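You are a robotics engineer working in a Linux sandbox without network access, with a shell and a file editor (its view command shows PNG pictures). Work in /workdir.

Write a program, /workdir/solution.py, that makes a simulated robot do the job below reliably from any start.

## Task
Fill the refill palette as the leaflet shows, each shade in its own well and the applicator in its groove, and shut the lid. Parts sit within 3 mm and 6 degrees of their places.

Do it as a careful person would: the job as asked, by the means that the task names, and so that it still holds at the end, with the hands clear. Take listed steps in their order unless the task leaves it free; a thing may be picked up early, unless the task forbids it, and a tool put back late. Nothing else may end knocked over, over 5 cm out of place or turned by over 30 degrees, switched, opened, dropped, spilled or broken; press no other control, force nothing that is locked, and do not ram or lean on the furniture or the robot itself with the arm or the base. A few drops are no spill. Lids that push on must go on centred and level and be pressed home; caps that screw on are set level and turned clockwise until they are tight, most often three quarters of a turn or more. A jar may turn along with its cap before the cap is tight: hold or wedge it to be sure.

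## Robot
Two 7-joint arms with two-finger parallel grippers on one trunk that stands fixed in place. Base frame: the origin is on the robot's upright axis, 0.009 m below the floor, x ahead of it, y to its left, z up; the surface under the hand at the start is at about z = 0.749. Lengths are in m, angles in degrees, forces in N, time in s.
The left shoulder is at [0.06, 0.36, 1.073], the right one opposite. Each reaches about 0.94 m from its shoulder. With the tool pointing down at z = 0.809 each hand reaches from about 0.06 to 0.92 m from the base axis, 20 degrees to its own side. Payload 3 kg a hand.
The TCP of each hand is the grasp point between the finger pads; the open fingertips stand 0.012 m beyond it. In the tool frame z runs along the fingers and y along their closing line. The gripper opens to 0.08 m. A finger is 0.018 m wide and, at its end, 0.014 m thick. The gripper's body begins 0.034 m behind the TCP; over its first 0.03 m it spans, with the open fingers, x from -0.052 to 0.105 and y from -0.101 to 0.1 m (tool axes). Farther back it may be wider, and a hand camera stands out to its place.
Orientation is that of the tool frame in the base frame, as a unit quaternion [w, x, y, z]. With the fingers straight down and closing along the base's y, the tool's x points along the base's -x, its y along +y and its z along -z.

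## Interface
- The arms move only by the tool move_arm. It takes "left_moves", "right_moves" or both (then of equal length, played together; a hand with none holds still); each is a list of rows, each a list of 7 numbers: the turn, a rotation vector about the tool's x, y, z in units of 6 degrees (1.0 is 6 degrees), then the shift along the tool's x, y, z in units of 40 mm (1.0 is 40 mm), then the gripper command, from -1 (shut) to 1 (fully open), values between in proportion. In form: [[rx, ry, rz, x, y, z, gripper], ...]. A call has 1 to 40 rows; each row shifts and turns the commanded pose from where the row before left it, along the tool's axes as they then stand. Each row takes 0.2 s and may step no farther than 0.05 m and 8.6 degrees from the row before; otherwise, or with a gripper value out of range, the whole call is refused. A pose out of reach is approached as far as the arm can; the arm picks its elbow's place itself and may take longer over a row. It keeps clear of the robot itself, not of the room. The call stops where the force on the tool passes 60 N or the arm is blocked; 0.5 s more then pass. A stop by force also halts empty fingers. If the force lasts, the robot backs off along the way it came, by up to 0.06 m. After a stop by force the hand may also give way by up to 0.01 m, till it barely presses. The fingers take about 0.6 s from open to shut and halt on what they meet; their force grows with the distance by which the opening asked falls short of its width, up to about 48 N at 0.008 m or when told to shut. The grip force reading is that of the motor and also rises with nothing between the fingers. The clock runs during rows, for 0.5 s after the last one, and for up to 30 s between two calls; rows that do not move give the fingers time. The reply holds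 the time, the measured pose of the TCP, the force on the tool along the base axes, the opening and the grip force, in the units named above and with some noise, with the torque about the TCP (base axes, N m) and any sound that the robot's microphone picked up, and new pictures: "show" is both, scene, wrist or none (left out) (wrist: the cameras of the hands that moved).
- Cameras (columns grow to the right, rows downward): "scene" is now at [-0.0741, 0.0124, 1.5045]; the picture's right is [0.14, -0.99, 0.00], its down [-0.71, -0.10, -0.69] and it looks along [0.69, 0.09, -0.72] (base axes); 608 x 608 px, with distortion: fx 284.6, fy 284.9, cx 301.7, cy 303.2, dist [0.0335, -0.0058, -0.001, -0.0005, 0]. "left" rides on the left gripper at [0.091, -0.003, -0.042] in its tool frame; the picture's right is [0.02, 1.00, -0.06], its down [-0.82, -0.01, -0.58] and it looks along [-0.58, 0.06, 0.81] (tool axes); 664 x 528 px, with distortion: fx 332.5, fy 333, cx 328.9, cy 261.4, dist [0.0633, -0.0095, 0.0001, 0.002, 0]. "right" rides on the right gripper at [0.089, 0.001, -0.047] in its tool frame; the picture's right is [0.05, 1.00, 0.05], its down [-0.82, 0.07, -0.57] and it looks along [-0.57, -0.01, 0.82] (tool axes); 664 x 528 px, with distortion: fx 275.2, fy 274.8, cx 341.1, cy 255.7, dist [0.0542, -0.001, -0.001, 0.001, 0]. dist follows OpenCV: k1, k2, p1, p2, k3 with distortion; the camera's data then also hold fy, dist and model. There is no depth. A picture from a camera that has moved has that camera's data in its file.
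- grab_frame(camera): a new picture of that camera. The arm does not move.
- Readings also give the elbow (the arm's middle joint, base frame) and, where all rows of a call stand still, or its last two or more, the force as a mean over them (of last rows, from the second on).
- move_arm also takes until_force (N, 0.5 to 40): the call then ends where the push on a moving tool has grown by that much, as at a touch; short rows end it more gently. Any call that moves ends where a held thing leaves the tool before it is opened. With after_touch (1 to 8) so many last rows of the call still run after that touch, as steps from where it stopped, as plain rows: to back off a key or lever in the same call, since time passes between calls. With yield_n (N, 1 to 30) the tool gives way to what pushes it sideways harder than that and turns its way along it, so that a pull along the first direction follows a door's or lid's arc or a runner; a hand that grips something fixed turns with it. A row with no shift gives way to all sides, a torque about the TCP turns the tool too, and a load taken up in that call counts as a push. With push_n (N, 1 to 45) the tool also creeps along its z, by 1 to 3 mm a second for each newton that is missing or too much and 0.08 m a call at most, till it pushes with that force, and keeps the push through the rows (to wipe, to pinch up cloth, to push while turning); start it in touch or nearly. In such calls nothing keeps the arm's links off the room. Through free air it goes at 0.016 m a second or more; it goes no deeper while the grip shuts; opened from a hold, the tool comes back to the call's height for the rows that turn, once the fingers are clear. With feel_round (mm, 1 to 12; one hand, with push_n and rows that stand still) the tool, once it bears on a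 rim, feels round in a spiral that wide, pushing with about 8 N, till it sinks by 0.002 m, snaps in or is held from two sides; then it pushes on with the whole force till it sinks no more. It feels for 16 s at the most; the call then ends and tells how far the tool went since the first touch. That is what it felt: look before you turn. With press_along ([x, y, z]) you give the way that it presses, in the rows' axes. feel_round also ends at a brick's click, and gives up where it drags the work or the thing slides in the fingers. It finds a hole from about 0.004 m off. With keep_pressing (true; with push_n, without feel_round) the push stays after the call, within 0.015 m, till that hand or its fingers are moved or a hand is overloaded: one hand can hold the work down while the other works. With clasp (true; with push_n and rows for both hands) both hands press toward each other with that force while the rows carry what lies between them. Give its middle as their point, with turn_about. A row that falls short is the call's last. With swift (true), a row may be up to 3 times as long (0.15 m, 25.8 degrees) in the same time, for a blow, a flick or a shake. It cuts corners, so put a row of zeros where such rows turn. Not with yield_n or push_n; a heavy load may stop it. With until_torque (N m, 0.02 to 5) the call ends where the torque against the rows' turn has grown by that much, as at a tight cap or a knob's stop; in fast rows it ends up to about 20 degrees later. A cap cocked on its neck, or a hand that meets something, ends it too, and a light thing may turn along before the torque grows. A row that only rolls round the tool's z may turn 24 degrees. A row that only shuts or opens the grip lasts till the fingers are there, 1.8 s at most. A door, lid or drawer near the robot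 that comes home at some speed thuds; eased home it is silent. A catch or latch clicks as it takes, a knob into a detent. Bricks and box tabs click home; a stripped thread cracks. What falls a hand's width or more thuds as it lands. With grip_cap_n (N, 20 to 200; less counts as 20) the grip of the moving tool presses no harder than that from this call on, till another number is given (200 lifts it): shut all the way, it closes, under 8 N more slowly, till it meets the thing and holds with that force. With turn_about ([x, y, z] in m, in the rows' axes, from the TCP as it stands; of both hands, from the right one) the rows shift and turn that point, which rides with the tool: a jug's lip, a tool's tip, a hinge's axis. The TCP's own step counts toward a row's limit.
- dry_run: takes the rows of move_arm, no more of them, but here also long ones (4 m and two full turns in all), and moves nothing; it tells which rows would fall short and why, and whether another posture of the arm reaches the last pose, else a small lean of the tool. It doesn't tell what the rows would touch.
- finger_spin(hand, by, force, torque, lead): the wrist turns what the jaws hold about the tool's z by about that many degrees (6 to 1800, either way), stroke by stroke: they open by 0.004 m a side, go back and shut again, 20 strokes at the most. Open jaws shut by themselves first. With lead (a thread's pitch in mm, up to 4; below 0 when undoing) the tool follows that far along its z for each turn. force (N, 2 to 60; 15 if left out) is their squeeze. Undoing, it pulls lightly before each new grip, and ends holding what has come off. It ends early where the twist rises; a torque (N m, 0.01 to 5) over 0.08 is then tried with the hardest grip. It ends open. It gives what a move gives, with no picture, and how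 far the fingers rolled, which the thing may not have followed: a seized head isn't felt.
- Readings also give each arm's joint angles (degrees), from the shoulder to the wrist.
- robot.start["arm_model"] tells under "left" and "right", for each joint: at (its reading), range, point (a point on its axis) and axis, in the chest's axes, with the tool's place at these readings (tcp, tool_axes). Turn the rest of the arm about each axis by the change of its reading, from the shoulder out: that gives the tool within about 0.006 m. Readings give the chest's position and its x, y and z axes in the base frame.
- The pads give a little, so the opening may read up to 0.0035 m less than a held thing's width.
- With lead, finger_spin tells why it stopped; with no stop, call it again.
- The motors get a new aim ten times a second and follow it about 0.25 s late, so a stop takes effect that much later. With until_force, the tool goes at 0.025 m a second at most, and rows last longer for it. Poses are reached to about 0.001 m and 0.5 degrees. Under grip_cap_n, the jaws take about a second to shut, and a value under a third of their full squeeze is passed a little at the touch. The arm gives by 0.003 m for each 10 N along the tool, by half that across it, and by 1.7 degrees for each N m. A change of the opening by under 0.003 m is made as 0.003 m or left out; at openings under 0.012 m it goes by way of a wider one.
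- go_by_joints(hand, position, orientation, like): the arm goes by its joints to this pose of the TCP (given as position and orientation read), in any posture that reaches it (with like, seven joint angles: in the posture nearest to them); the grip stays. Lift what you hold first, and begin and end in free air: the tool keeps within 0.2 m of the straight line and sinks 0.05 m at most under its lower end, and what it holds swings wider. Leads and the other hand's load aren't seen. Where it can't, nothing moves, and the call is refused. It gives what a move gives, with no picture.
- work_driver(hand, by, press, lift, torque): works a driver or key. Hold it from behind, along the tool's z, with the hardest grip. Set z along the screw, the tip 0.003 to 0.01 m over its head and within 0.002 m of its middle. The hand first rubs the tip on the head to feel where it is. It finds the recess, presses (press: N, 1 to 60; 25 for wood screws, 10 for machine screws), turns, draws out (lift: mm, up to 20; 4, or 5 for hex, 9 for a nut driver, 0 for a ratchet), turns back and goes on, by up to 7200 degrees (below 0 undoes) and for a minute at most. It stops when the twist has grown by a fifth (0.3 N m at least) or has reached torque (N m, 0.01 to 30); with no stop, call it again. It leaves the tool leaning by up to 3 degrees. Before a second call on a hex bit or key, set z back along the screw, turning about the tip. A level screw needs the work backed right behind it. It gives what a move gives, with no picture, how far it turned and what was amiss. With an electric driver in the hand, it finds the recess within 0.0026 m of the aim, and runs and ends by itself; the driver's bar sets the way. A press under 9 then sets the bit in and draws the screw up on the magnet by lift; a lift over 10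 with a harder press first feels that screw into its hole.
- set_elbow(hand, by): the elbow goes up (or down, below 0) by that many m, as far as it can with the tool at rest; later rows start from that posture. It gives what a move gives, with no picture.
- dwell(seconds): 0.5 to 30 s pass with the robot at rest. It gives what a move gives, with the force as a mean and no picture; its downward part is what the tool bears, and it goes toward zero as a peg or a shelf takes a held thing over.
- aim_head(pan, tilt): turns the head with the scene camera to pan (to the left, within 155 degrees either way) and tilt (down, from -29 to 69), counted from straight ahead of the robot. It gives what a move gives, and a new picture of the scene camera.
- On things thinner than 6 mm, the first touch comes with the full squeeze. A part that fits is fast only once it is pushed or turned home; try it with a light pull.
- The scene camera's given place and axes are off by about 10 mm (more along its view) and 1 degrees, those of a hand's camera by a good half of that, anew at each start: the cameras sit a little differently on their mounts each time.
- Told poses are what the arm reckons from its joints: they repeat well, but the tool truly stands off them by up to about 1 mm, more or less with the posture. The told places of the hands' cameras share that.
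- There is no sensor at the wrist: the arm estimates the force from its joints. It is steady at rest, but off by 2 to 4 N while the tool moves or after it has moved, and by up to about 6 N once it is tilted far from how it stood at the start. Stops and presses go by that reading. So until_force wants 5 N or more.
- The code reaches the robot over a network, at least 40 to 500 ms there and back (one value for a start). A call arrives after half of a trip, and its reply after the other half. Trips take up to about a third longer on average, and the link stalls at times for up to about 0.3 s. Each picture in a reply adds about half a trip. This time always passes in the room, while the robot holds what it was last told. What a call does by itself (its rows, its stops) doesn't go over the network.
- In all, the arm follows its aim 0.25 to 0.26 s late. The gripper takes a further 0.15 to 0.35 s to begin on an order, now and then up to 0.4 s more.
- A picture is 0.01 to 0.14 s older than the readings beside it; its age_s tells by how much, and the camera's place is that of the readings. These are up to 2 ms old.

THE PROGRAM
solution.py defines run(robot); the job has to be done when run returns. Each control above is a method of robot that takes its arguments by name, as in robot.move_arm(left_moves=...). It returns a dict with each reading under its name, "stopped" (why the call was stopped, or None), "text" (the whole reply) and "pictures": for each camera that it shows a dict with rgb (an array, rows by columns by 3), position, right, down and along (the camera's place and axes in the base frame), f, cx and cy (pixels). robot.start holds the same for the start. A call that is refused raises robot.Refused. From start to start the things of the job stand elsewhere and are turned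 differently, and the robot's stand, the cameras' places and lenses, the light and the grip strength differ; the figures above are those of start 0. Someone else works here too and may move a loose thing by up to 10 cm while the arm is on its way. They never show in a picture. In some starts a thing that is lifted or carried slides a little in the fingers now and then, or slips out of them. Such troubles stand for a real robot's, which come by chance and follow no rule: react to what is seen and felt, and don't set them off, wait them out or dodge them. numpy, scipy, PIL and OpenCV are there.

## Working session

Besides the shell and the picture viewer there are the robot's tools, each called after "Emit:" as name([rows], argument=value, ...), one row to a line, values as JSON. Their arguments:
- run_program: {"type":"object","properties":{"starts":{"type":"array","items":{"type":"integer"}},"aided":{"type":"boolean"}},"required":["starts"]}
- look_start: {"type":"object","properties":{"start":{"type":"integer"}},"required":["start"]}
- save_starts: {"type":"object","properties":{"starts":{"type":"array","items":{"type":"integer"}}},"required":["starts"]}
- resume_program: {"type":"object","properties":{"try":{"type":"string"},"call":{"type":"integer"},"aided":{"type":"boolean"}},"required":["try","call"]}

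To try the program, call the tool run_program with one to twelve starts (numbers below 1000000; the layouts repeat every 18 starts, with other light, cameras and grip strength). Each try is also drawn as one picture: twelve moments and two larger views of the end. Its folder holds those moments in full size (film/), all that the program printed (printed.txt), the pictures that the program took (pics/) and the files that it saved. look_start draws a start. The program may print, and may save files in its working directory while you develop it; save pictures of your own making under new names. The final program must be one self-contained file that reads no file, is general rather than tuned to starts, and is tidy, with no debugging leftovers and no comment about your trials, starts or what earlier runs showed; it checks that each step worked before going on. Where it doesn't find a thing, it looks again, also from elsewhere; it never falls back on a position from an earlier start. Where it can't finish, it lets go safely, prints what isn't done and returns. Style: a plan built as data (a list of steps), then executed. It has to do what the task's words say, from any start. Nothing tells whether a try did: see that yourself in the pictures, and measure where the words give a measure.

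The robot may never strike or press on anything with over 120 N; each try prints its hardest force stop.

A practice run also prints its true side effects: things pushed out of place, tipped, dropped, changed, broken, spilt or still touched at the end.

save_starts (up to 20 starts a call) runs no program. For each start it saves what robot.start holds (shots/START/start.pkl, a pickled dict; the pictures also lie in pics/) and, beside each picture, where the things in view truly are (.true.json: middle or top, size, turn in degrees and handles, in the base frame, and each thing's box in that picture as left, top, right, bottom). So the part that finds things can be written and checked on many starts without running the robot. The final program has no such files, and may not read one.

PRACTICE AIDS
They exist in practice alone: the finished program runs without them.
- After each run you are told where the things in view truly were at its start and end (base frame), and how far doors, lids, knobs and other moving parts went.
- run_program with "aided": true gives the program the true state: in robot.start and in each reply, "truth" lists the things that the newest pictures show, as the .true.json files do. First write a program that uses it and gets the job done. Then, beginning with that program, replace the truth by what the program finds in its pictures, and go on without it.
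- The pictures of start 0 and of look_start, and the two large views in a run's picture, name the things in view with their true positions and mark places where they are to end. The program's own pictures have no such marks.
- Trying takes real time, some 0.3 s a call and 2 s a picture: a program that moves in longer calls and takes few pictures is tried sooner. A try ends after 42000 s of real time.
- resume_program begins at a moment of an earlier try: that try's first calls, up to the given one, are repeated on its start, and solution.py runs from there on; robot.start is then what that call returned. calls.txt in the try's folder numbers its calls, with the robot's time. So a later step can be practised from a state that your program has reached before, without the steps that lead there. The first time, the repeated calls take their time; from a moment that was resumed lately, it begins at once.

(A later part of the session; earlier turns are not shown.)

Emit:
run_program(starts=[6], aided=true)

```text
start 6: the program crashed; ended at 0 s after 0 calls; force stops 0; side effects: none; picture: runs/013_start6/film.png
truly, at the start (base frame, m): refill palette middle [0.646, 0.025, 0.741], turned -92.0 degrees; eyeshadow refill middle [0.601, 0.274, 0.746], turned -102.0 degrees; eyeshadow refill middle [0.728, 0.206, 0.746], turned -42.0 degrees; eyeshadow refill middle [0.604, -0.195, 0.746], turned 95.0 degrees; eyeshadow refill middle [0.679, -0.194, 0.746], turned 152.0 degrees; eyeshadow refill middle [0.634, -0.129, 0.746], turned -177.0 degrees; eyeshadow refill middle [0.633, -0.233, 0.746], turned 134.0 degrees; eyeshadow refill middle [0.777, 0.222, 0.746], turned 10.0 degrees; eyeshadow refill middle [0.701, 0.328, 0.741], turned 94.0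 degrees; bronzer refill middle [0.68, 0.185, 0.746], turned -60.0 degrees; blush refill middle [0.716, -0.129, 0.746], turned 132.0 degrees; highlighter refill middle [0.763, 0.281, 0.746], turned -117.0 degrees; applicator middle [0.744, -0.282, 0.746], turned 149.0 degrees; shade board middle [0.692, 0.234, 0.738], turned -88.0 degrees; shade board middle [0.695, -0.197, 0.738], turned -103.0 degrees; refill palette lid middle [0.77, 0.021, 0.782], turned to 140.0 degrees (shut 0.0, open 140.0)
truly, at the end (base frame, m): refill palette middle [0.646, 0.025, 0.741], turned -92.0 degrees; eyeshadow refill middle [0.601, 0.274, 0.746], turned -102.0 degrees; eyeshadow refill middle [0.728, 0.206, 0.746], turned -42.0 degrees; eyeshadow refill middle [0.604, -0.195, 0.746], turned 95.0 degrees; eyeshadow refill middle [0.679, -0.194, 0.746], turned 152.0 degrees; eyeshadow refill middle [0.634, -0.129, 0.746], turned -177.0 degrees; eyeshadow refill middle [0.633, -0.233, 0.746], turned 134.0 degrees; eyeshadow refill middle [0.777, 0.222, 0.746], turned 10.0 degrees; eyeshadow refill middle [0.701, 0.328, 0.741], turned 94.0 degrees; bronzer refill middle [0.68, 0.185, 0.746], turned -60.0 degrees; blush refill middle [0.716, -0.129, 0.746], turned 132.0 degrees; highlighter refill middle [0.763, 0.281, 0.746], turned -117.0 degrees; applicator middle [0.744, -0.282, 0.746], turned 149.0 degrees; shade board middle [0.692, 0.234, 0.738], turned -88.0 degrees; shade board middle [0.695, -0.197, 0.738], turned -103.0 degrees; refill palette lid middle [0.77, 0.021, 0.782], turned to 140.0 degrees (shut 0.0, open 140.0)
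truly, parts that move: refill palette lid turns from 0 (shut) to 140 (open) degrees: 140 at the start, 140 to 140 on the way, 140 at the end
Traceback (most recent call last):
  File "solution.py", line 1698, in run
    robot=Rec(robot); _run(robot); robot.grab_frame(camera='scene')
                      ~~~~^^^^^^^
  File "solution.py", line 1602, in run
    if not attempt(job, step):
           ~~~~~~~^^^^^^^^^^^
  File "solution.py", line 1681, in attempt
    _pk.dump((job.robot.n,str(step),job.scene,job.arms),_S.setdefault('f',None) or _S.update(f=open('state.pkl','wb')) or _S['f']); _S['f'].flush()
    ~~~~~~~~^^^^^^^^^^^^^^^^^^^^^^^^^^^^^^^^^^^^^^^^^^^^^^^^^^^^^^^^^^^^^^^^^^^^^^^^^^^^^^^^^^^^^^^^^^^^^^^^^^^^^^^^^^^^^^^^^^^^^^
_pickle.PicklingError: Can't pickle <class '<run_path>.Arm'>: import of module '<run_path>' failed
```

```bash
cd /workdir && cat build.sh && cat dev/trace.py && cat dev/hooks.py && wc -l src/*.py
```

```text
#!/bin/sh
# build.sh [dev]
cd /workdir; python - "$@" <<'P'
import glob,sys
F=sorted(glob.glob('src/*.py'))+(['dev/hooks.py','dev/trace.py']+sys.argv[2:] if len(sys.argv)>1 else [])
open('solution.py','w').write('\n\n\n'.join(open(f).read().strip('\n') for f in F)+'\n')
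P
python -c "import solution" && wc -l solution.py
# ---- dev tracing
_TF=[]
def say(*a):
    if not _TF: _TF.append(open('trace.txt','w'))
    print(*[np.array2string(x,precision=1,suppress_small=True) if isinstance(x,np.ndarray) else '%.2f'%x if isinstance(x,(float,np.floating)) else x for x in a],file=_TF[0],flush=True)
def _wrap(name,f):
    o=globals()[name]
    def g(*a,**k):
        r=o(*a,**k); f(r,*a); return r
    globals()[name]=g
_K=np.array([1e3,1e3,1e3,1,1,1]); _S={}
_wrap('trace',lambda r,*a:_S.update(share=r[1],val=r[0]))
_wrap('face_colours',lambda r,*a:_S.update(col=r[0]))
_wrap('track_palette',lambda r,sc,v:say('  track',r,_S['share'],(sc.palette*_K)[[0,1,5]]))
_wrap('calibrate',lambda r,sc,a,s:say('  calib',r,len(s),sc.palette*_K,sc.scale))
_wrap('lid_angle',lambda r,*a:say('  lid',r))
_wrap('trace_leaflet',lambda r,*a:say('  leaflet',_S['share']))
_wrap('measure_part',lambda r,sc,*a:say('  measure',raised(r[0],-sc.table)*_K,r[1]))
_wrap('shift_seen',lambda r,sc,v,p,m:say('  shift',r*1e3,_S['share'],colour_gap(_S['col'],p.colour)))
_wrap('fit_held',lambda r,*a:say('  held',_S['val']*[1e3,1e3,1],r[1]))
_attempt=attempt
def attempt(job,step):
    job.robot.tag=str(step); t0=_time.process_time(); say('STEP',step,'call',job.robot.n)
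    for a in job.arms: a.robot=None
    _pk.dump((job.robot.n,str(step),job.scene,job.arms),_S.setdefault('f',None) or _S.update(f=open('state.pkl','wb')) or _S['f']); _S['f'].flush()
    for a in job.arms: a.robot=job.robot
    r=_attempt(job,step)
    if not r: say('FAILED call',job.robot.n)
    return r
_take=Job.take
def _t(s,p,pl):
    t=_take(s,p,pl); say('  took',t.arm,t.cost,t.pick[3:],(t.arm.opening-t.width)*1e3); return t
Job.take=_t
_move=Arm.move
def _m(s,w,speed=FAST,feel=None):
    r=_move(s,w,speed,feel)
    if r: say('  touch',(s.pose-w[-1])[:3]*1e3)
    return r
Arm.move=_m
_run=run
def run(robot):
    robot=Rec(robot); _run(robot); robot.grab_frame(camera='scene')
# ---- dev hooks
import pickle as _pk, time as _time
np.set_printoptions(suppress=True,precision=4,linewidth=200)
class Rec:
    """wraps the robot, logs all replies"""
    def __init__(s,robot):
        s._r=robot; s.start=robot.start; s.Refused=robot.Refused; s.truth={}; s.tag=''; s.n=-1
        s._f=open('log.pkl','wb'); s._note('start',{},robot.start)
    def _note(s,name,k,r):
        s.n+=1
        if 'truth' in r:
            new={}
            for x in r['truth']: new.setdefault('rect' if x['name'].endswith(' refill') and x['name']!='eyeshadow refill' else x['name'],[]).append(x)
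            for key,v in new.items():
                if len(v)>=len(s.truth.get(key,[])): s.truth[key]=v
            s.T=sum(s.truth.values(),[])
        _pk.dump((name,k,dict(r),s.tag),s._f); s._f.flush()
    def __getattr__(s,name):
        f=getattr(s._r,name)
        def g(**k):
            r=f(**k); s._note(name,k,r); return r
        return g
def thing(T,n): return [x for x in T if x['name']==n]
def true_scene(T):
    P=thing(T,'refill palette')[0]; lid=thing(T,'refill palette lid')
    yaw=P['yaw']
    if lid:
        d=np.subtract(lid[0]['handles'][0],P['centre'])
        if lid[0]['now']>130: yaw=yaw+np.clip(wrapped(np.degrees(np.arctan2(d[1],d[0]))-90-yaw),-.5,.5)
    sc=Scene(np.array([*P['centre'][:2],P['foot_top_z'][1],0,0,yaw]),(P['size'][0]+P['size'][1])/0.336,lid[0]['now'] if lid else 140)
    for L in thing(T,'palette leaflet'):
        sc.leaflet=frame(*L['centre'],yaw=L['yaw'])@frame(y=-.021,lean_x=60); sc.leaflet_scale=L['size'][0]/0.42
    n={ROUND:0,OBLONG:0,STICK:0}
    for x in T:
        sh=ROUND if x['name']=='eyeshadow refill' else OBLONG if x['name'].endswith(' refill') else STICK if x['name']=='applicator' else None
        if sh:
            sc.parts.append(Part(x['name'][:5]+str(n[sh]),sh,sh.seats[n[sh]],np.array([*x['centre'],0,0,0 if sh is ROUND else x['yaw']+90*(sh is STICK)]))); n[sh]+=1
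            sc.parts[-1].tilt=x['tilt']
    return sc
  245 src/a_geometry.py
  405 src/b_arm.py
  161 src/c_view.py
  135 src/d_palette.py
   56 src/e_leaflet.py
  161 src/f_parts.py
  440 src/g_job.py
 1603 total
```

```bash
cd /workdir && cat src/a_geometry.py src/b_arm.py
```

```text
"""Fill the refill palette as its leaflet shows and shut the lid.

The hand cameras find the palette, are calibrated on it, read the leaflet and find the
parts. From that a plan is built as a list of steps. Every step checks its outcome; after
a failed step the robot looks again and plans the rest anew.

Lengths are in metres and angles in degrees. A pose is (x, y, z, lean about x, lean about
y, yaw). A hand's frame sits at the TCP with z up the hand, y along the closing line and
x away from the camera. Sizes of things are nominal; their common scale is measured.
"""
from collections import Counter
from dataclasses import dataclass, field, replace
from itertools import product

import cv2
import numpy as np
from scipy.optimize import least_squares, linear_sum_assignment
from scipy.spatial.transform import Rotation

MM = 0.001


@dataclass(frozen=True)
class Shape:
    """A kind of part: half its size, and its seats in the palette as (u, v, yaw)."""
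    half: tuple
    seats: tuple
    turns: tuple = (0, 180)


# The palette's frame sits in the middle of its top; u runs to the groove, v to the hinge.
ROUND = Shape((13 * MM, 13 * MM, 6 * MM),
              tuple((u * MM, v * MM, 0) for v in (42, 0) for u in (-72, -30, 12, 54)),
              tuple(range(0, 360, 15)))
OBLONG = Shape((19 * MM, 13 * MM, 6 * MM), tuple((u * MM, -42 * MM, 0) for u in (-65, -9, 47)))
STICK = Shape((50 * MM, 5.25 * MM, 5.25 * MM), ((84 * MM, 0, 90),))
BASE_HALF = np.array([100, 68, 6]) * MM
WELL_DEPTH = 6 * MM
HINGE = 70 * MM
LID_LENGTH = 138 * MM
LID_HEIGHT = 13 * MM
TAB_LENGTH = 12 * MM
TAB_HALF_WIDTH = 22 * MM
TAB_HEIGHT = 10.5 * MM
LEAFLET_HALF = np.array([210, 150]) * MM

FINGERTIP = 12 * MM
FINGER_HALF_WIDTH = 9 * MM
FINGER_THICKNESS = 14 * MM
FULL_OPENING = 80 * MM


class Setback(Exception):
    """A step did not come out as planned."""


# ---------------------------------------------------------------- geometry

def unit(vectors):
    return vectors / np.maximum(np.linalg.norm(vectors, axis=-1, keepdims=True), 1e-12)


def wrapped(angles, period=360):
    return (angles + period / 2) % period - period / 2


def frames(poses):
    """The 4 x 4 frames of one or many poses."""
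    poses = np.asarray(poses, float)
    flat = poses.reshape(-1, 6)
    lean = Rotation.from_rotvec(flat[:, 3:] * [1, 1, 0], degrees=True)
    yaw = Rotation.from_rotvec(flat[:, 3:] * [0, 0, 1], degrees=True)
    result = np.tile(np.eye(4), (len(flat), 1, 1))
    result[:, :3, :3] = lean.as_matrix() @ yaw.as_matrix()
    result[:, :3, 3] = flat[:, :3]
    return result.reshape(*poses.shape[:-1], 4, 4)


def frame(x=0.0, y=0.0, z=0.0, lean_x=0.0, lean_y=0.0, yaw=0.0):
    return frames([x, y, z, lean_x, lean_y, yaw])


def poses_of(matrices):
    """The poses of one or many 4 x 4 frames."""
    up = matrices[..., :3, 2]
    poses = np.zeros((*up.shape[:-1], 6))
    poses[..., :3] = matrices[..., :3, 3]
    tilt = np.degrees(np.arccos(np.clip(up[..., 2:], -1, 1)))
    poses[..., 3:5] = unit(np.stack([1e-9 - up[..., 1], up[..., 0]], -1)) * tilt
    rest = np.swapaxes(frames(poses)[..., :3, :3], -1, -2) @ matrices[..., :3, :3]
    poses[..., 5] = np.degrees(np.arctan2(rest[..., 1, 0], rest[..., 0, 0]))
    return poses


def carried(matrices, points):
    """Points given in one or many frames, in the frames' parent."""
    turned = np.asarray(points) @ np.swapaxes(matrices[..., :3, :3], -1, -2)
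    return turned + matrices[..., None, :3, 3]


def within(matrix, points):
    """Points given in a frame's parent, in the frame."""
    return (points - matrix[:3, 3]) @ matrix[:3, :3]


def raised(poses, by):
    result = np.array(poses, float)
    result[..., 2] += by
    return result


def tilt_of(poses):
    return np.linalg.norm(poses[..., 3:5], axis=-1)


def stepped(waypoints, shift, turn):
    """Poses along the waypoints, the first left out, at most so far apart."""
    result = []
    for start, end in zip(waypoints, waypoints[1:]):
        change = np.asarray(end) - start
        need = max(np.linalg.norm(change[:3]) / shift, (tilt_of(change) + abs(change[5])) / turn)
        count = max(1, int(np.ceil(need)))
        result += [start + change * (i + 1) / count for i in range(count)]
    return np.array(result)


def box_surface(low, high, spacing):
    """Points on the faces of a box."""
    axes = [np.linspace(a, b, int(np.ceil((b - a) / spacing)) + 1) for a, b in zip(low, high)]
    grid = np.stack(np.meshgrid(*axes), -1).reshape(-1, 3)
    return grid[(np.isclose(grid, low) | np.isclose(grid, high)).any(1)]


@dataclass
class Solid:
    """A box, or a cylinder about its z."""
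    matrix: np.ndarray
    half: np.ndarray
    cylinder: bool = False

    def distance(self, points):
        local = np.abs(within(self.matrix, points))
        if self.cylinder:
            local[..., 0], local[..., 1] = np.hypot(local[..., 0], local[..., 1]), 0
        beyond = local - self.half
        return np.linalg.norm(np.maximum(beyond, 0), axis=-1) + np.minimum(beyond.max(-1), 0)


# ---------------------------------------------------------------- what is on the table

@dataclass(eq=False)
class Part:
    """A refill or the applicator. Its pose is None while it is not known."""
    name: str
    shape: Shape
    seat: tuple
    pose: np.ndarray = None
    colour: np.ndarray = None
    seated: bool = False
    face_down: bool = False
    last_place: np.ndarray = None
    failed_grips: list = field(default_factory=list)

    def __str__(self):
        return self.name

    def lose(self, near):
        self.pose, self.seated, self.last_place = None, False, np.array(near[:3])


@dataclass
class Scene:
    """The palette (pose of its top, scale, lid angle), the leaflet and the parts."""
    palette: np.ndarray
    scale: float
    lid: float = None
    leaflet: np.ndarray = None
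    leaflet_scale: float = 1.0
    parts: list = field(default_factory=list)
    free_spots: list = field(default_factory=list)

    @property
    def table(self):
        return self.palette[2] - 2 * BASE_HALF[2] * self.scale

    def half(self, part):
        return np.array(part.shape.half) * self.scale

    def seat_frame(self, part):
        u, v, yaw = part.seat
        height = part.shape.half[2] - WELL_DEPTH
        return frames(self.palette) @ frame(*np.array([u, v, height]) * self.scale, yaw=yaw)

    def lid_frame(self, angle):
        """On the hinge, with the lid along -y and its outer face toward +z."""
        return frames(self.palette) @ frame(y=HINGE * self.scale, lean_x=-angle)

    def base_solid(self):
        half = BASE_HALF * self.scale
        return Solid(frames(self.palette) @ frame(z=-half[2]), half)

    def lid_solids(self, angle):
        if angle is None:
            return [solid for any_angle in range(0, 150, 10) for solid in self.lid_solids(any_angle)]
        solids = []
        for width, length in (BASE_HALF[0], LID_LENGTH), (TAB_HALF_WIDTH, LID_LENGTH + TAB_LENGTH):
            half = np.array([width, length / 2, LID_HEIGHT / 2]) * self.scale
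            solids.append(Solid(self.lid_frame(angle) @ frame(0, -half[1], half[2]), half))
        return solids

    def leaflet_solids(self):
        """The leaflet's face with the stand behind it."""
        if self.leaflet is None:
            return []
        half = np.append(LEAFLET_HALF * self.leaflet_scale, 80 * MM)
        return [Solid(self.leaflet @ frame(z=-half[2]), half)]

    def part_solid(self, part):
        matrix = self.seat_frame(part) if part.seated else frames(part.pose)
        return Solid(matrix, self.half(part), part.shape is ROUND)

    def over_base(self, points, margin=0.0):
        local = within(frames(self.palette), points)[..., :2]
        return (np.abs(local) < BASE_HALF[:2] * self.scale + margin).all(-1)

    def part_solids(self, but=None):
        return [self.part_solid(part) for part in self.parts
                if part is not but and part.pose is not None]

    def obstacles(self, but=None):
        tall = self.lid_solids(self.lid) + self.leaflet_solids()
        return [Solid(solid.matrix, solid.half + 2 * MM) for solid in tall] + self.part_solids(but)


def gap_to(solids, points, limit=30 * MM):
    """For each set of points, its least distance to the solids, up to the limit."""
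    gaps = np.full(points.shape[:-1], limit)
    for solid in solids:
        extent = np.abs(solid.matrix[:3, :3]) @ solid.half + limit
        near = np.abs(points[..., 2] - solid.matrix[2, 3]) < extent[2]
        near[near] = (np.abs(points[near] - solid.matrix[:3, 3]) < extent).all(-1)
        gaps[near] = np.minimum(gaps[near], solid.distance(points[near]))
    return gaps.min(-1)


# ---------------------------------------------------------------- arms

TOOL_AXES = np.array([-1.0, 1.0, -1.0])
UPPER_ARM, FOREARM, FOREARM_KINK = 0.3266, 0.3928, 12.1
WRIST_HEIGHT, WRIST_OFFSET = 0.207, 0.088
LONGEST_SPAN = 0.706
ROLL_PLAY = 145
FAST, STEADY, SLOW, FEELING = 0.22, 0.12, 0.05, 0.01
LIGHT_TOUCH = 6
LIGHT_GRIP = 20
# The gripper's body and the wrist, in mm: two corners of each box and the spacing of its points.
HAND_BOXES = [((-23, -104, 33), (23, 104, 135), 10), ((-34, -50, 75), (34, 50, 115), 12),
              ((23, -18, 45), (55, 18, 88), 9), ((-80, -10, 70), (-34, 10, 106), 12),
              ((0, -84, 112), (84, 0, 160), 17), ((-54, -54, 112), (54, 54, 300), 27)]


class Arm:
    """One arm: its reach, the room its hand takes, and its moves."""

    def __init__(self, robot, name):
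        self.robot, self.name = robot, name
        self.side = 1 if name == "left" else -1
        self.shoulder = np.add(robot.start["chest position"], [0.06, 0.36 * self.side, 0])
        self.rest = np.array([0.38, 0.54 * self.side, 1.08, 0, 0, 0])
        self.mount = np.zeros(6)
        self.white = None
        self.load = None
        self.load_frame = None
        self.picked_at = None
        self.read(robot.start)
        self.aperture = min(self.opening, FULL_OPENING)
        self.camera = np.linalg.inv(frames(self.pose)) @ camera_frame(robot.start["pictures"][name])
        x, y, _ = self.camera[:3, 3] / MM
        camera = [((x - 28, y - 18, 56), (x + 14, y + 18, 90), 9), ((x - 16, y - 18, 44), (x + 6, y + 18, 56), 9)]
        self.body = np.vstack([box_surface(*box) for box in HAND_BOXES + camera]) * MM

    def __str__(self):
        return self.name

    def bearing(self, point):
        return np.degrees(np.arctan2(point[1] - self.shoulder[1], point[0] - self.shoulder[0]))

    def read(self, reply):
        self.reply = reply
        w, x, y, z = reply[self.name + "_orientation"]
        matrix = frame(*reply[self.name + "_position"])
        matrix[:3, :3] = Rotation.from_quat([x, y, z, w]).as_matrix() * TOOL_AXES
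        self.pose = self.poses_for(matrix)
        self.opening = reply[self.name + "_opening"]

    def posture(self, poses):
        """With the elbow up: the wrist's place from the shoulder, its bend and its roll."""
        matrices = frames(poses * [1, 1, 1, 1, 1, 0])
        up = matrices[..., :3, 2]
        wrist = flange = poses[..., :3] + WRIST_HEIGHT * up - self.shoulder
        for _ in range(4):
            span = np.linalg.norm(wrist, axis=-1, keepdims=True)
            out = wrist / span
            cosine = (span ** 2 + FOREARM ** 2 - UPPER_ARM ** 2) / (2 * span * FOREARM)
            dip = np.arccos(np.clip(cosine, -1, 1)) + np.radians(FOREARM_KINK)
            forearm = out * np.cos(dip) + unit(out * out[..., 2:] - [0, 0, 1]) * np.sin(dip)
            along = (forearm * up).sum(-1, keepdims=True)
            in_plane = unit(np.cross(np.cross([0, 0, 1], out), up))
            lack = np.maximum(0.5 - (forearm * in_plane).sum(-1, keepdims=True), 0)
            ahead = unit(forearm - along * up + lack * in_plane)
            wrist = flange - WRIST_OFFSET * ahead
        bend = np.degrees(np.arctan2((forearm * ahead).sum(-1), -along[..., 0]))
        heading = np.arctan2((ahead * matrices[..., :3, 1]).sum(-1), (ahead * matrices[..., :3, 0]).sum(-1))
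        return wrist, bend, poses[..., 5] - np.degrees(heading) + 45 * self.side

    def poses_for(self, matrices):
        """The poses of hand frames, each yaw wound into the wrist's range."""
        poses = poses_of(matrices)
        roll = self.posture(poses)[2]
        poses[..., 5] += wrapped(roll) - roll
        return poses

    def strain(self, poses):
        """How awkward the poses are; infinite where they are out of reach."""
        wrist, bend, roll = self.posture(poses)
        span = np.linalg.norm(wrist, axis=-1)
        cost = (np.maximum(span - 0.67, 0) / 0.025) ** 2 + (roll / 130) ** 4 + np.maximum(15 - bend, 0) / 12
        apart = np.linalg.norm(poses[..., :2] - self.rest[:2] * [1, -1], axis=-1) > 0.24
        return np.where(apart & (span < LONGEST_SPAN) & (bend > -15) & (np.abs(roll) < ROLL_PLAY), cost, np.inf)

    @staticmethod
    def finger_pieces(opening):
        """Points on the tips and the shanks of both fingers."""
        width, inner = FINGER_HALF_WIDTH, opening / 2
        tip = box_surface((-width, inner, -FINGERTIP), (width, inner + FINGER_THICKNESS, 10 * MM), 4 * MM)
        shank = box_surface((-width - 2 * MM, inner, 10 * MM), (width + 2 * MM, inner + 19 * MM, 36 * MM), 9 * MM)
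        shank[:, 1] += (shank[:, 2] - 10 * MM) * 0.35
        return [tip, shank, tip * [1, -1, 1], shank * [1, -1, 1]]

    def fingers(self, opening):
        return np.vstack(self.finger_pieces(opening))

    def bulk(self, poses):
        """Points on the gripper's body, its camera and the wrist, at each of the poses."""
        wrist = self.posture(poses)[0] + self.shoulder
        ball = unit(box_surface((-1, -1, -1), (1, 1, 1), 0.5)) * 75 * MM
        return np.concatenate([carried(frames(poses), self.body), wrist[..., None, :] + ball], -2)

    def hull(self, poses, opening):
        """Points on the whole hand at each of the poses."""
        return np.concatenate([carried(frames(poses), self.fingers(opening)), self.bulk(poses)], -2)

    def row(self, turn=(0, 0, 0), shift=(0, 0, 0)):
        """A row of move_arm from a turn and a shift in the hand's frame."""
        grip = np.clip(2 * self.aperture / FULL_OPENING - 1, -1, 1)
        return np.concatenate([TOOL_AXES * turn / 6, TOOL_AXES * shift / 0.04, [grip]]).tolist()

    def send(self, rows, **options):
        """Play rows; tells whether they ended at a touch that was asked for."""
        self.read(self.robot.move_arm(**{self.name + "_moves": rows}, **options))
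        reason = self.reply["stopped"]
        if reason and "as much as was asked" not in reason:
            raise Setback(reason.split(";")[0])
        return bool(reason)

    def move(self, waypoints, speed=FAST, feel=None):
        """Go through the waypoints; with feel, only up to a touch of that force, which is told."""
        poses = stepped([self.pose, *waypoints], speed * 0.2, 8)
        matrices = frames(np.vstack([self.pose, poses]))
        rows = [self.row(Rotation.from_matrix(step[:3, :3]).as_rotvec(degrees=True), step[:3, 3])
                for step in np.linalg.inv(matrices[:-1]) @ matrices[1:]]
        options = {"until_force": feel} if feel else {}
        for first in range(0, len(rows), 40):
            if self.send(rows[first:first + 40], **options):
                return True
        if np.linalg.norm(self.pose[:3] - poses[-1, :3]) > 10 * MM:
            raise Setback(f"the {self.name} hand fell short of its goal")
        return False

    def settle(self, pose):
        """Go to a nearby pose and take out what the arm lags behind it."""
        for _ in range(3):
            if np.abs(self.pose - pose)[:3].max() > 0.6 * MM or np.abs(self.pose - pose)[3:].max() > 0.8:
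                self.move([pose], SLOW)

    def back_off(self, by):
        self.move([self.pose + np.append(frames(self.pose)[:3, 2] * by, [0, 0, 0])], SLOW)

    def grip(self, aperture):
        self.aperture = aperture
        self.send([self.row()], grip_cap_n=LIGHT_GRIP)

    def holds(self, width):
        return -4 * MM < self.opening - width < 2 * MM

    def look(self):
        return View(self.robot.grab_frame(camera=self.name)["pictures"][self.name], self)


# ---------------------------------------------------------------- ways and grips

TALLEST_PART = 19 * MM
HOVER = 36 * MM
RELEASE_PLAY = 3.5 * MM
TAB_PLAY = 18 * MM


def route(scene, arm, goal):
    """Waypoints of a short free way to the goal; a load is kept low."""
    solids = scene.obstacles(but=arm.load) + [scene.base_solid()]
    opening = max(arm.opening, arm.aperture)
    load = np.zeros((0, 3))
    if arm.load:
        half = scene.half(arm.load)
        load = carried(arm.load_frame, box_surface(-half, half, 8 * MM))

    def gaps(poses):
        return gap_to(solids, np.concatenate([arm.hull(poses, opening), carried(frames(poses), load)], -2))

    start = arm.pose
    ends = np.array([start, goal])
    end_gaps = gaps(ends) - 1.5 * MM
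    ways = []
    offsets = np.arange(-3, 4) * 0.06
    for lift in 0, 0.025, 0.06, 0.11, 0.17, 0.24:
        first, last = raised(ends, np.maximum(ends[:, 2].min() + lift - ends[:, 2], 0))
        ways.append([start, first, last, goal])
        for dx, dy, share in product(offsets, offsets, (0.5, 0, 1)):
            middle = first + (last - first) * share
            middle[:3] = (first[:3] + last[:3]) / 2 + [dx, dy, 0]
            ways.append([start, first, middle, last, goal])
    weights = [1, 1, 4 if arm.load else 0.5]
    ways.sort(key=lambda way: np.linalg.norm(np.diff(way, axis=0)[:, :3] * weights, axis=1).sum() + 0.01 * len(way))
    for wanted in 12 * MM, 4 * MM:
        for way in ways:
            for shift, turn in (0.08, 60), (0.012, 7):
                poses = stepped(way, shift, turn)
                apart = np.linalg.norm(poses[:, None, :3] - ends[:, :3], axis=-1)
                needed = np.minimum(end_gaps + np.maximum(apart - 0.03, 0) / 4, wanted).min(1)
                needed = np.minimum(needed, 4 * MM) if arm.load else needed
                if np.isinf(arm.strain(poses[apart.min(1) > 0.03])).any() or (gaps(poses) < needed).any():
                    break
            else:
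                return way[1:]
    raise Setback(f"no free way for the {arm.name} hand")


def travel(scene, arm, goal):
    """Go to a pose by a free way, halting at its corners so as not to cut them."""
    for waypoint in route(scene, arm, goal):
        change = np.abs(waypoint - arm.pose)
        if change[:3].max() > 2.5 * MM or change[3:].max() > 1.5:
            low = min(waypoint[2], arm.pose[2]) < scene.table + 0.16
            arm.move([waypoint], STEADY if low else FAST)


def first_free(scene, arm, poses, costs, opening, gap):
    """The cheapest of the poses that the hand can take, with its cost; None and infinity without one."""
    costs = costs + arm.strain(poses)
    solids = scene.obstacles()
    for index in np.argsort(costs)[:np.isfinite(costs).sum()]:
        hull = arm.hull(poses[index], opening)
        if hull[:, 2].min() > scene.table + TALLEST_PART + gap and gap_to(solids, hull, 2 * gap) > gap:
            return poses[index], costs[index]
    return None, np.inf


def viewpoint(scene, arm, points, eye, yaw, earlier, gap):
    """A pose that shows the points, near a wished place of the camera and yaw, and apart from earlier views."""
    steps = np.arange(-4, 5) * 0.035
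    offsets = np.array(list(product(steps, steps, (0, 0.035, 0.07, 0.12, 0.18))))
    outward = unit(eye[:2] - arm.shoulder[:2])
    attitudes = frames([(0, 0, 0, lean * outward[1], -lean * outward[0], yaw + turn)
                        for lean in (0, 15, 30) for turn in range(0, 360, 30)])
    eyes = np.repeat(eye + offsets, len(attitudes), 0)
    hands = np.tile(attitudes, (len(offsets), 1, 1))
    hands[:, :3, 3] = eyes - hands[:, :3, :3] @ arm.camera[:3, 3]
    right, down, depth = np.moveaxis(carried(np.linalg.inv(hands @ arm.camera), points), -1, 0)
    shown = (np.abs(right) < 0.85 * depth) & (down > -0.68 * depth) & (down < 0.3 * depth)
    poses = arm.poses_for(hands)
    costs = np.linalg.norm(eyes - eye, axis=1) / 0.035 + np.abs(wrapped(poses[:, 5] - yaw)) / 50
    costs += tilt_of(poses) / 20 + 14 * (1 - shown.mean(1))
    for view in earlier:
        costs += 6 * (np.linalg.norm(eyes[:, :2] - view.camera[:2, 3], axis=1) < 0.06)
    pose, _ = first_free(scene, arm, poses, costs, FULL_OPENING, gap)
    if pose is None:
        raise Setback(f"no place for the {arm.name} hand to look from")
    return pose


def grips_on(scene, part):
    """The ways to hold a part: hand frames in its frame, as taken and as held, with widths and costs."""
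    half = scene.half(part)
    turns = (0, 90, 180, 270) if part.shape is OBLONG else part.shape.turns
    shifts, rolls = ((-21, 0, 21), (0, -10, 10)) if part.shape is STICK else ((0,), (0,))
    taken, held, widths, costs = [], [], [], []
    for turn, shift, pitch, roll, shallow in product(turns, shifts, (0, -10, 10, -20, 20, -28, 28), rolls, (0, 1)):
        pinch = frame(shift * MM * scene.scale, 0, half[2] - 3.5 * MM, yaw=turn)
        depth = 2 * half[2] - (7.5 + 2.6 * shallow + abs(pitch) / 14) * MM + (part.shape is STICK) * MM
        hand = frame(lean_y=pitch) @ frame(z=FINGERTIP - depth)
        taken.append(pinch @ frame(z=abs(roll) / 6 * MM, lean_x=roll) @ hand)
        held.append(pinch @ hand)
        widths.append(2 * half[0 if turn % 180 == 90 else 1])
        costs.append((pitch / 12) ** 2 + abs(roll) / 3 + 3 * shallow)
    return np.array(taken), np.array(held), np.array(widths), np.array(costs)


def working_cost(scene, arm, part, poses, openings, least_gap):
    """The cost of coming down to each pose at a part; infinite where there is no room."""
    keys, inverse = np.unique(np.round(np.column_stack([poses, openings]), 5) + 0.0, axis=0, return_inverse=True)
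    poses, openings = keys[:, :6], keys[:, 6]
    costs = arm.strain(poses)
    solids = scene.obstacles(but=part)
    for opening in np.unique(openings):
        chosen = np.isfinite(costs) & (openings == opening)
        hull = arm.hull(poses[chosen], opening)
        gap = np.minimum(gap_to(solids, hull), gap_to(solids, hull + [0, 0, HOVER]))
        ground = np.minimum(hull[..., 2].min(-1) - scene.table, gap_to([scene.base_solid()], hull))
        crowding = (np.maximum(7 * MM - gap, 0) / (3.5 * MM)) ** 2
        costs[chosen] += np.where((gap > least_gap) & (ground > 0.2 * MM), crowding, np.inf)
    return costs[inverse.ravel()]


def release_poses(scene, arm, matrices, floor):
    """The hand poses of these frames, raised where the fingertips would reach under the floor."""
    poses = arm.poses_for(matrices)
    lowest = carried(matrices, arm.fingers(2 * ROUND.half[1] * scene.scale)[::3])[..., 2].min(-1)
    return raised(poses, np.maximum(floor + 0.8 * MM - lowest, 0))


@dataclass
class Transfer:
    """How one hand takes a part to a target; held is the part's frame in the hand's."""
    cost: float
    arm: Arm
    held: np.ndarray
    pick: np.ndarray
    place: np.ndarray
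    width: float
    opening: float


def pick_options(scene, arm, part, taken, widths):
    """For each grip: the hand's pose, the opening to come down with, and the cost."""
    picks = arm.poses_for(frames(part.pose) @ taken)
    plays = np.array([13, 7]) * MM
    costs = np.array([working_cost(scene, arm, part, picks, widths + play, 0.5 * MM) for play in plays])
    costs[1] += 2
    cost = costs.min(0) + (tilt_of(picks) / 25) ** 2
    for yaw in part.failed_grips:
        cost += 5 * (np.abs(wrapped(picks[:, 5] - yaw, 180)) < 35)
    return picks, widths + plays[costs.argmin(0)], cost


def best_transfer(scene, arms, part, target, floor, turns):
    """The easiest way to bring a part to a target frame, at any of its turns; None without one."""
    taken, held, widths, grip_costs = grips_on(scene, part)
    targets = np.array([target @ frame(yaw=turn) for turn in turns])
    options = []
    for arm in arms:
        picks, openings, pick_costs = pick_options(scene, arm, part, taken, widths)
        usable = np.flatnonzero(np.isfinite(pick_costs))
        if not len(usable):
            continue
        index = np.repeat(usable, len(turns))
        places = release_poses(scene, arm, (targets @ held[usable, None]).reshape(-1, 4, 4), floor)
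        costs = working_cost(scene, arm, part, places, widths[index] + RELEASE_PLAY, -1.5 * MM)
        costs += (grip_costs + pick_costs + np.abs(picks[:, 5] - arm.pose[5]) / 150)[index]
        costs += np.abs(places[:, 5] - picks[index, 5]) / 120
        best = costs.argmin()
        if np.isfinite(costs[best]):
            i = index[best]
            options.append(Transfer(costs[best], arm, np.linalg.inv(held[i]), picks[i], places[best],
                                    widths[i], openings[i]))
    return min(options, key=lambda option: option.cost, default=None)


def transfer_to_seat(scene, arms, part):
    """A way to bring a part to its seat; None without one, or while another part lies there."""
    seat, half = scene.seat_frame(part), scene.half(part)
    if gap_to(scene.part_solids(but=part), carried(seat, box_surface(-half, half, 4 * MM))) < MM:
        return None
    return best_transfer(scene, arms, part, seat, scene.palette[2], part.shape.turns)


def transfer_aside(scene, arms, part):
    """A way to lay a part on a free spot near the robot; None without one."""
    rim = box_surface((-1, -1, 0), (1, 1, 1), 1)
    rim = rim[(rim[:, 2] == 0) & rim.any(1)] * (BASE_HALF * scene.scale + 55 * MM)
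    beside = carried(frames(scene.palette), rim) * [1, 1, 0] + [0, 0, scene.table]
    solids = scene.lid_solids(None) + scene.leaflet_solids() + scene.part_solids() + [scene.base_solid()]
    column = np.outer(np.arange(12) * 0.01, [0, 0, 1])
    room = scene.half(part)[0] + 25 * MM

    def remoteness(spot):
        return max(np.linalg.norm(spot - arm.shoulder) for arm in arms)

    for spot in sorted(scene.free_spots, key=remoteness)[:3] + sorted(beside, key=remoteness):
        if gap_to(solids, spot + column, 2 * room) > min(room, 50 * MM):
            target = frame(*spot) @ frame(z=scene.half(part)[2])
            transfer = best_transfer(scene, arms, part, target, spot[2], range(0, 360, 45))
            if transfer:
                return transfer
    return None


@dataclass
class Swing:
    """How a hand holds the lid by the ends of its tab and turns with it to an angle."""
    cost: float
    arm: Arm
    angle: float
    entry: np.ndarray
    arc: np.ndarray
    leave: np.ndarray


def tab_grip(scene, arm, pitch, yaw):
    """The hand's frame in the lid's, with the fingers beside the tab and just clear of the lid."""
    grip = frame(z=TAB_HEIGHT * scene.scale) @ frame(lean_x=pitch, yaw=yaw) @ frame(z=2 * MM)
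    points = carried(grip, arm.fingers(0))
    level = (points[:, 2] > -2 * MM) & (points[:, 2] < LID_HEIGHT * scene.scale + 3 * MM)
    return frame(y=-LID_LENGTH * scene.scale - 2 * MM - points[level, 1].max()) @ grip


def best_swing(scene, arms, goal):
    """The easiest way to swing the lid toward an angle, as far as one grip goes; None without one."""
    angles = np.linspace(scene.lid, goal, int(abs(goal - scene.lid) / 4) + 2)
    hinges = np.array([scene.lid_frame(angle) for angle in angles])
    solids = scene.leaflet_solids() + scene.part_solids() + [scene.base_solid()]
    opening = 2 * TAB_HALF_WIDTH * scene.scale + TAB_PLAY
    options = []
    for arm, pitch, yaw in product(arms, range(0, 181, 10), (90, -90)):
        grip = tab_grip(scene, arm, pitch, yaw)
        held, clear = poses = arm.poses_for(np.array([hinges @ grip, hinges @ grip @ frame(z=40 * MM)]))
        costs = (arm.strain(poses) + (tilt_of(poses) / 45) ** 4).max(0)
        costs[(tilt_of(held) > 64) | (np.abs(held[:, 5] - held[0, 5]) > 90)] = np.inf
        count = np.isfinite(np.maximum.accumulate(costs)).sum()
        if count < 2:
            continue
        hull = arm.hull(poses[:, :count], opening)
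        gaps = np.minimum(gap_to(solids, hull), hull[..., 2].min(-1) - scene.table - 6 * MM).min(0)
        gaps = np.minimum(gaps, gap_to(scene.lid_solids(scene.lid), arm.bulk(held[0])))
        costs = costs[:count] + np.where(gaps > 6 * MM, np.maximum(18 * MM - gaps, 0) / (4 * MM), np.inf)
        for last, cost in enumerate(np.maximum.accumulate(costs)):
            left = abs(goal - angles[last])
            if np.isfinite(cost) and (left == 0 or last >= 4):
                cost += left / 3 + 3 * (left > 0)
                options.append(Swing(cost, arm, angles[last], clear[0], held[:last + 1], clear[last]))
    return min(options, key=lambda option: option.cost, default=None)
```

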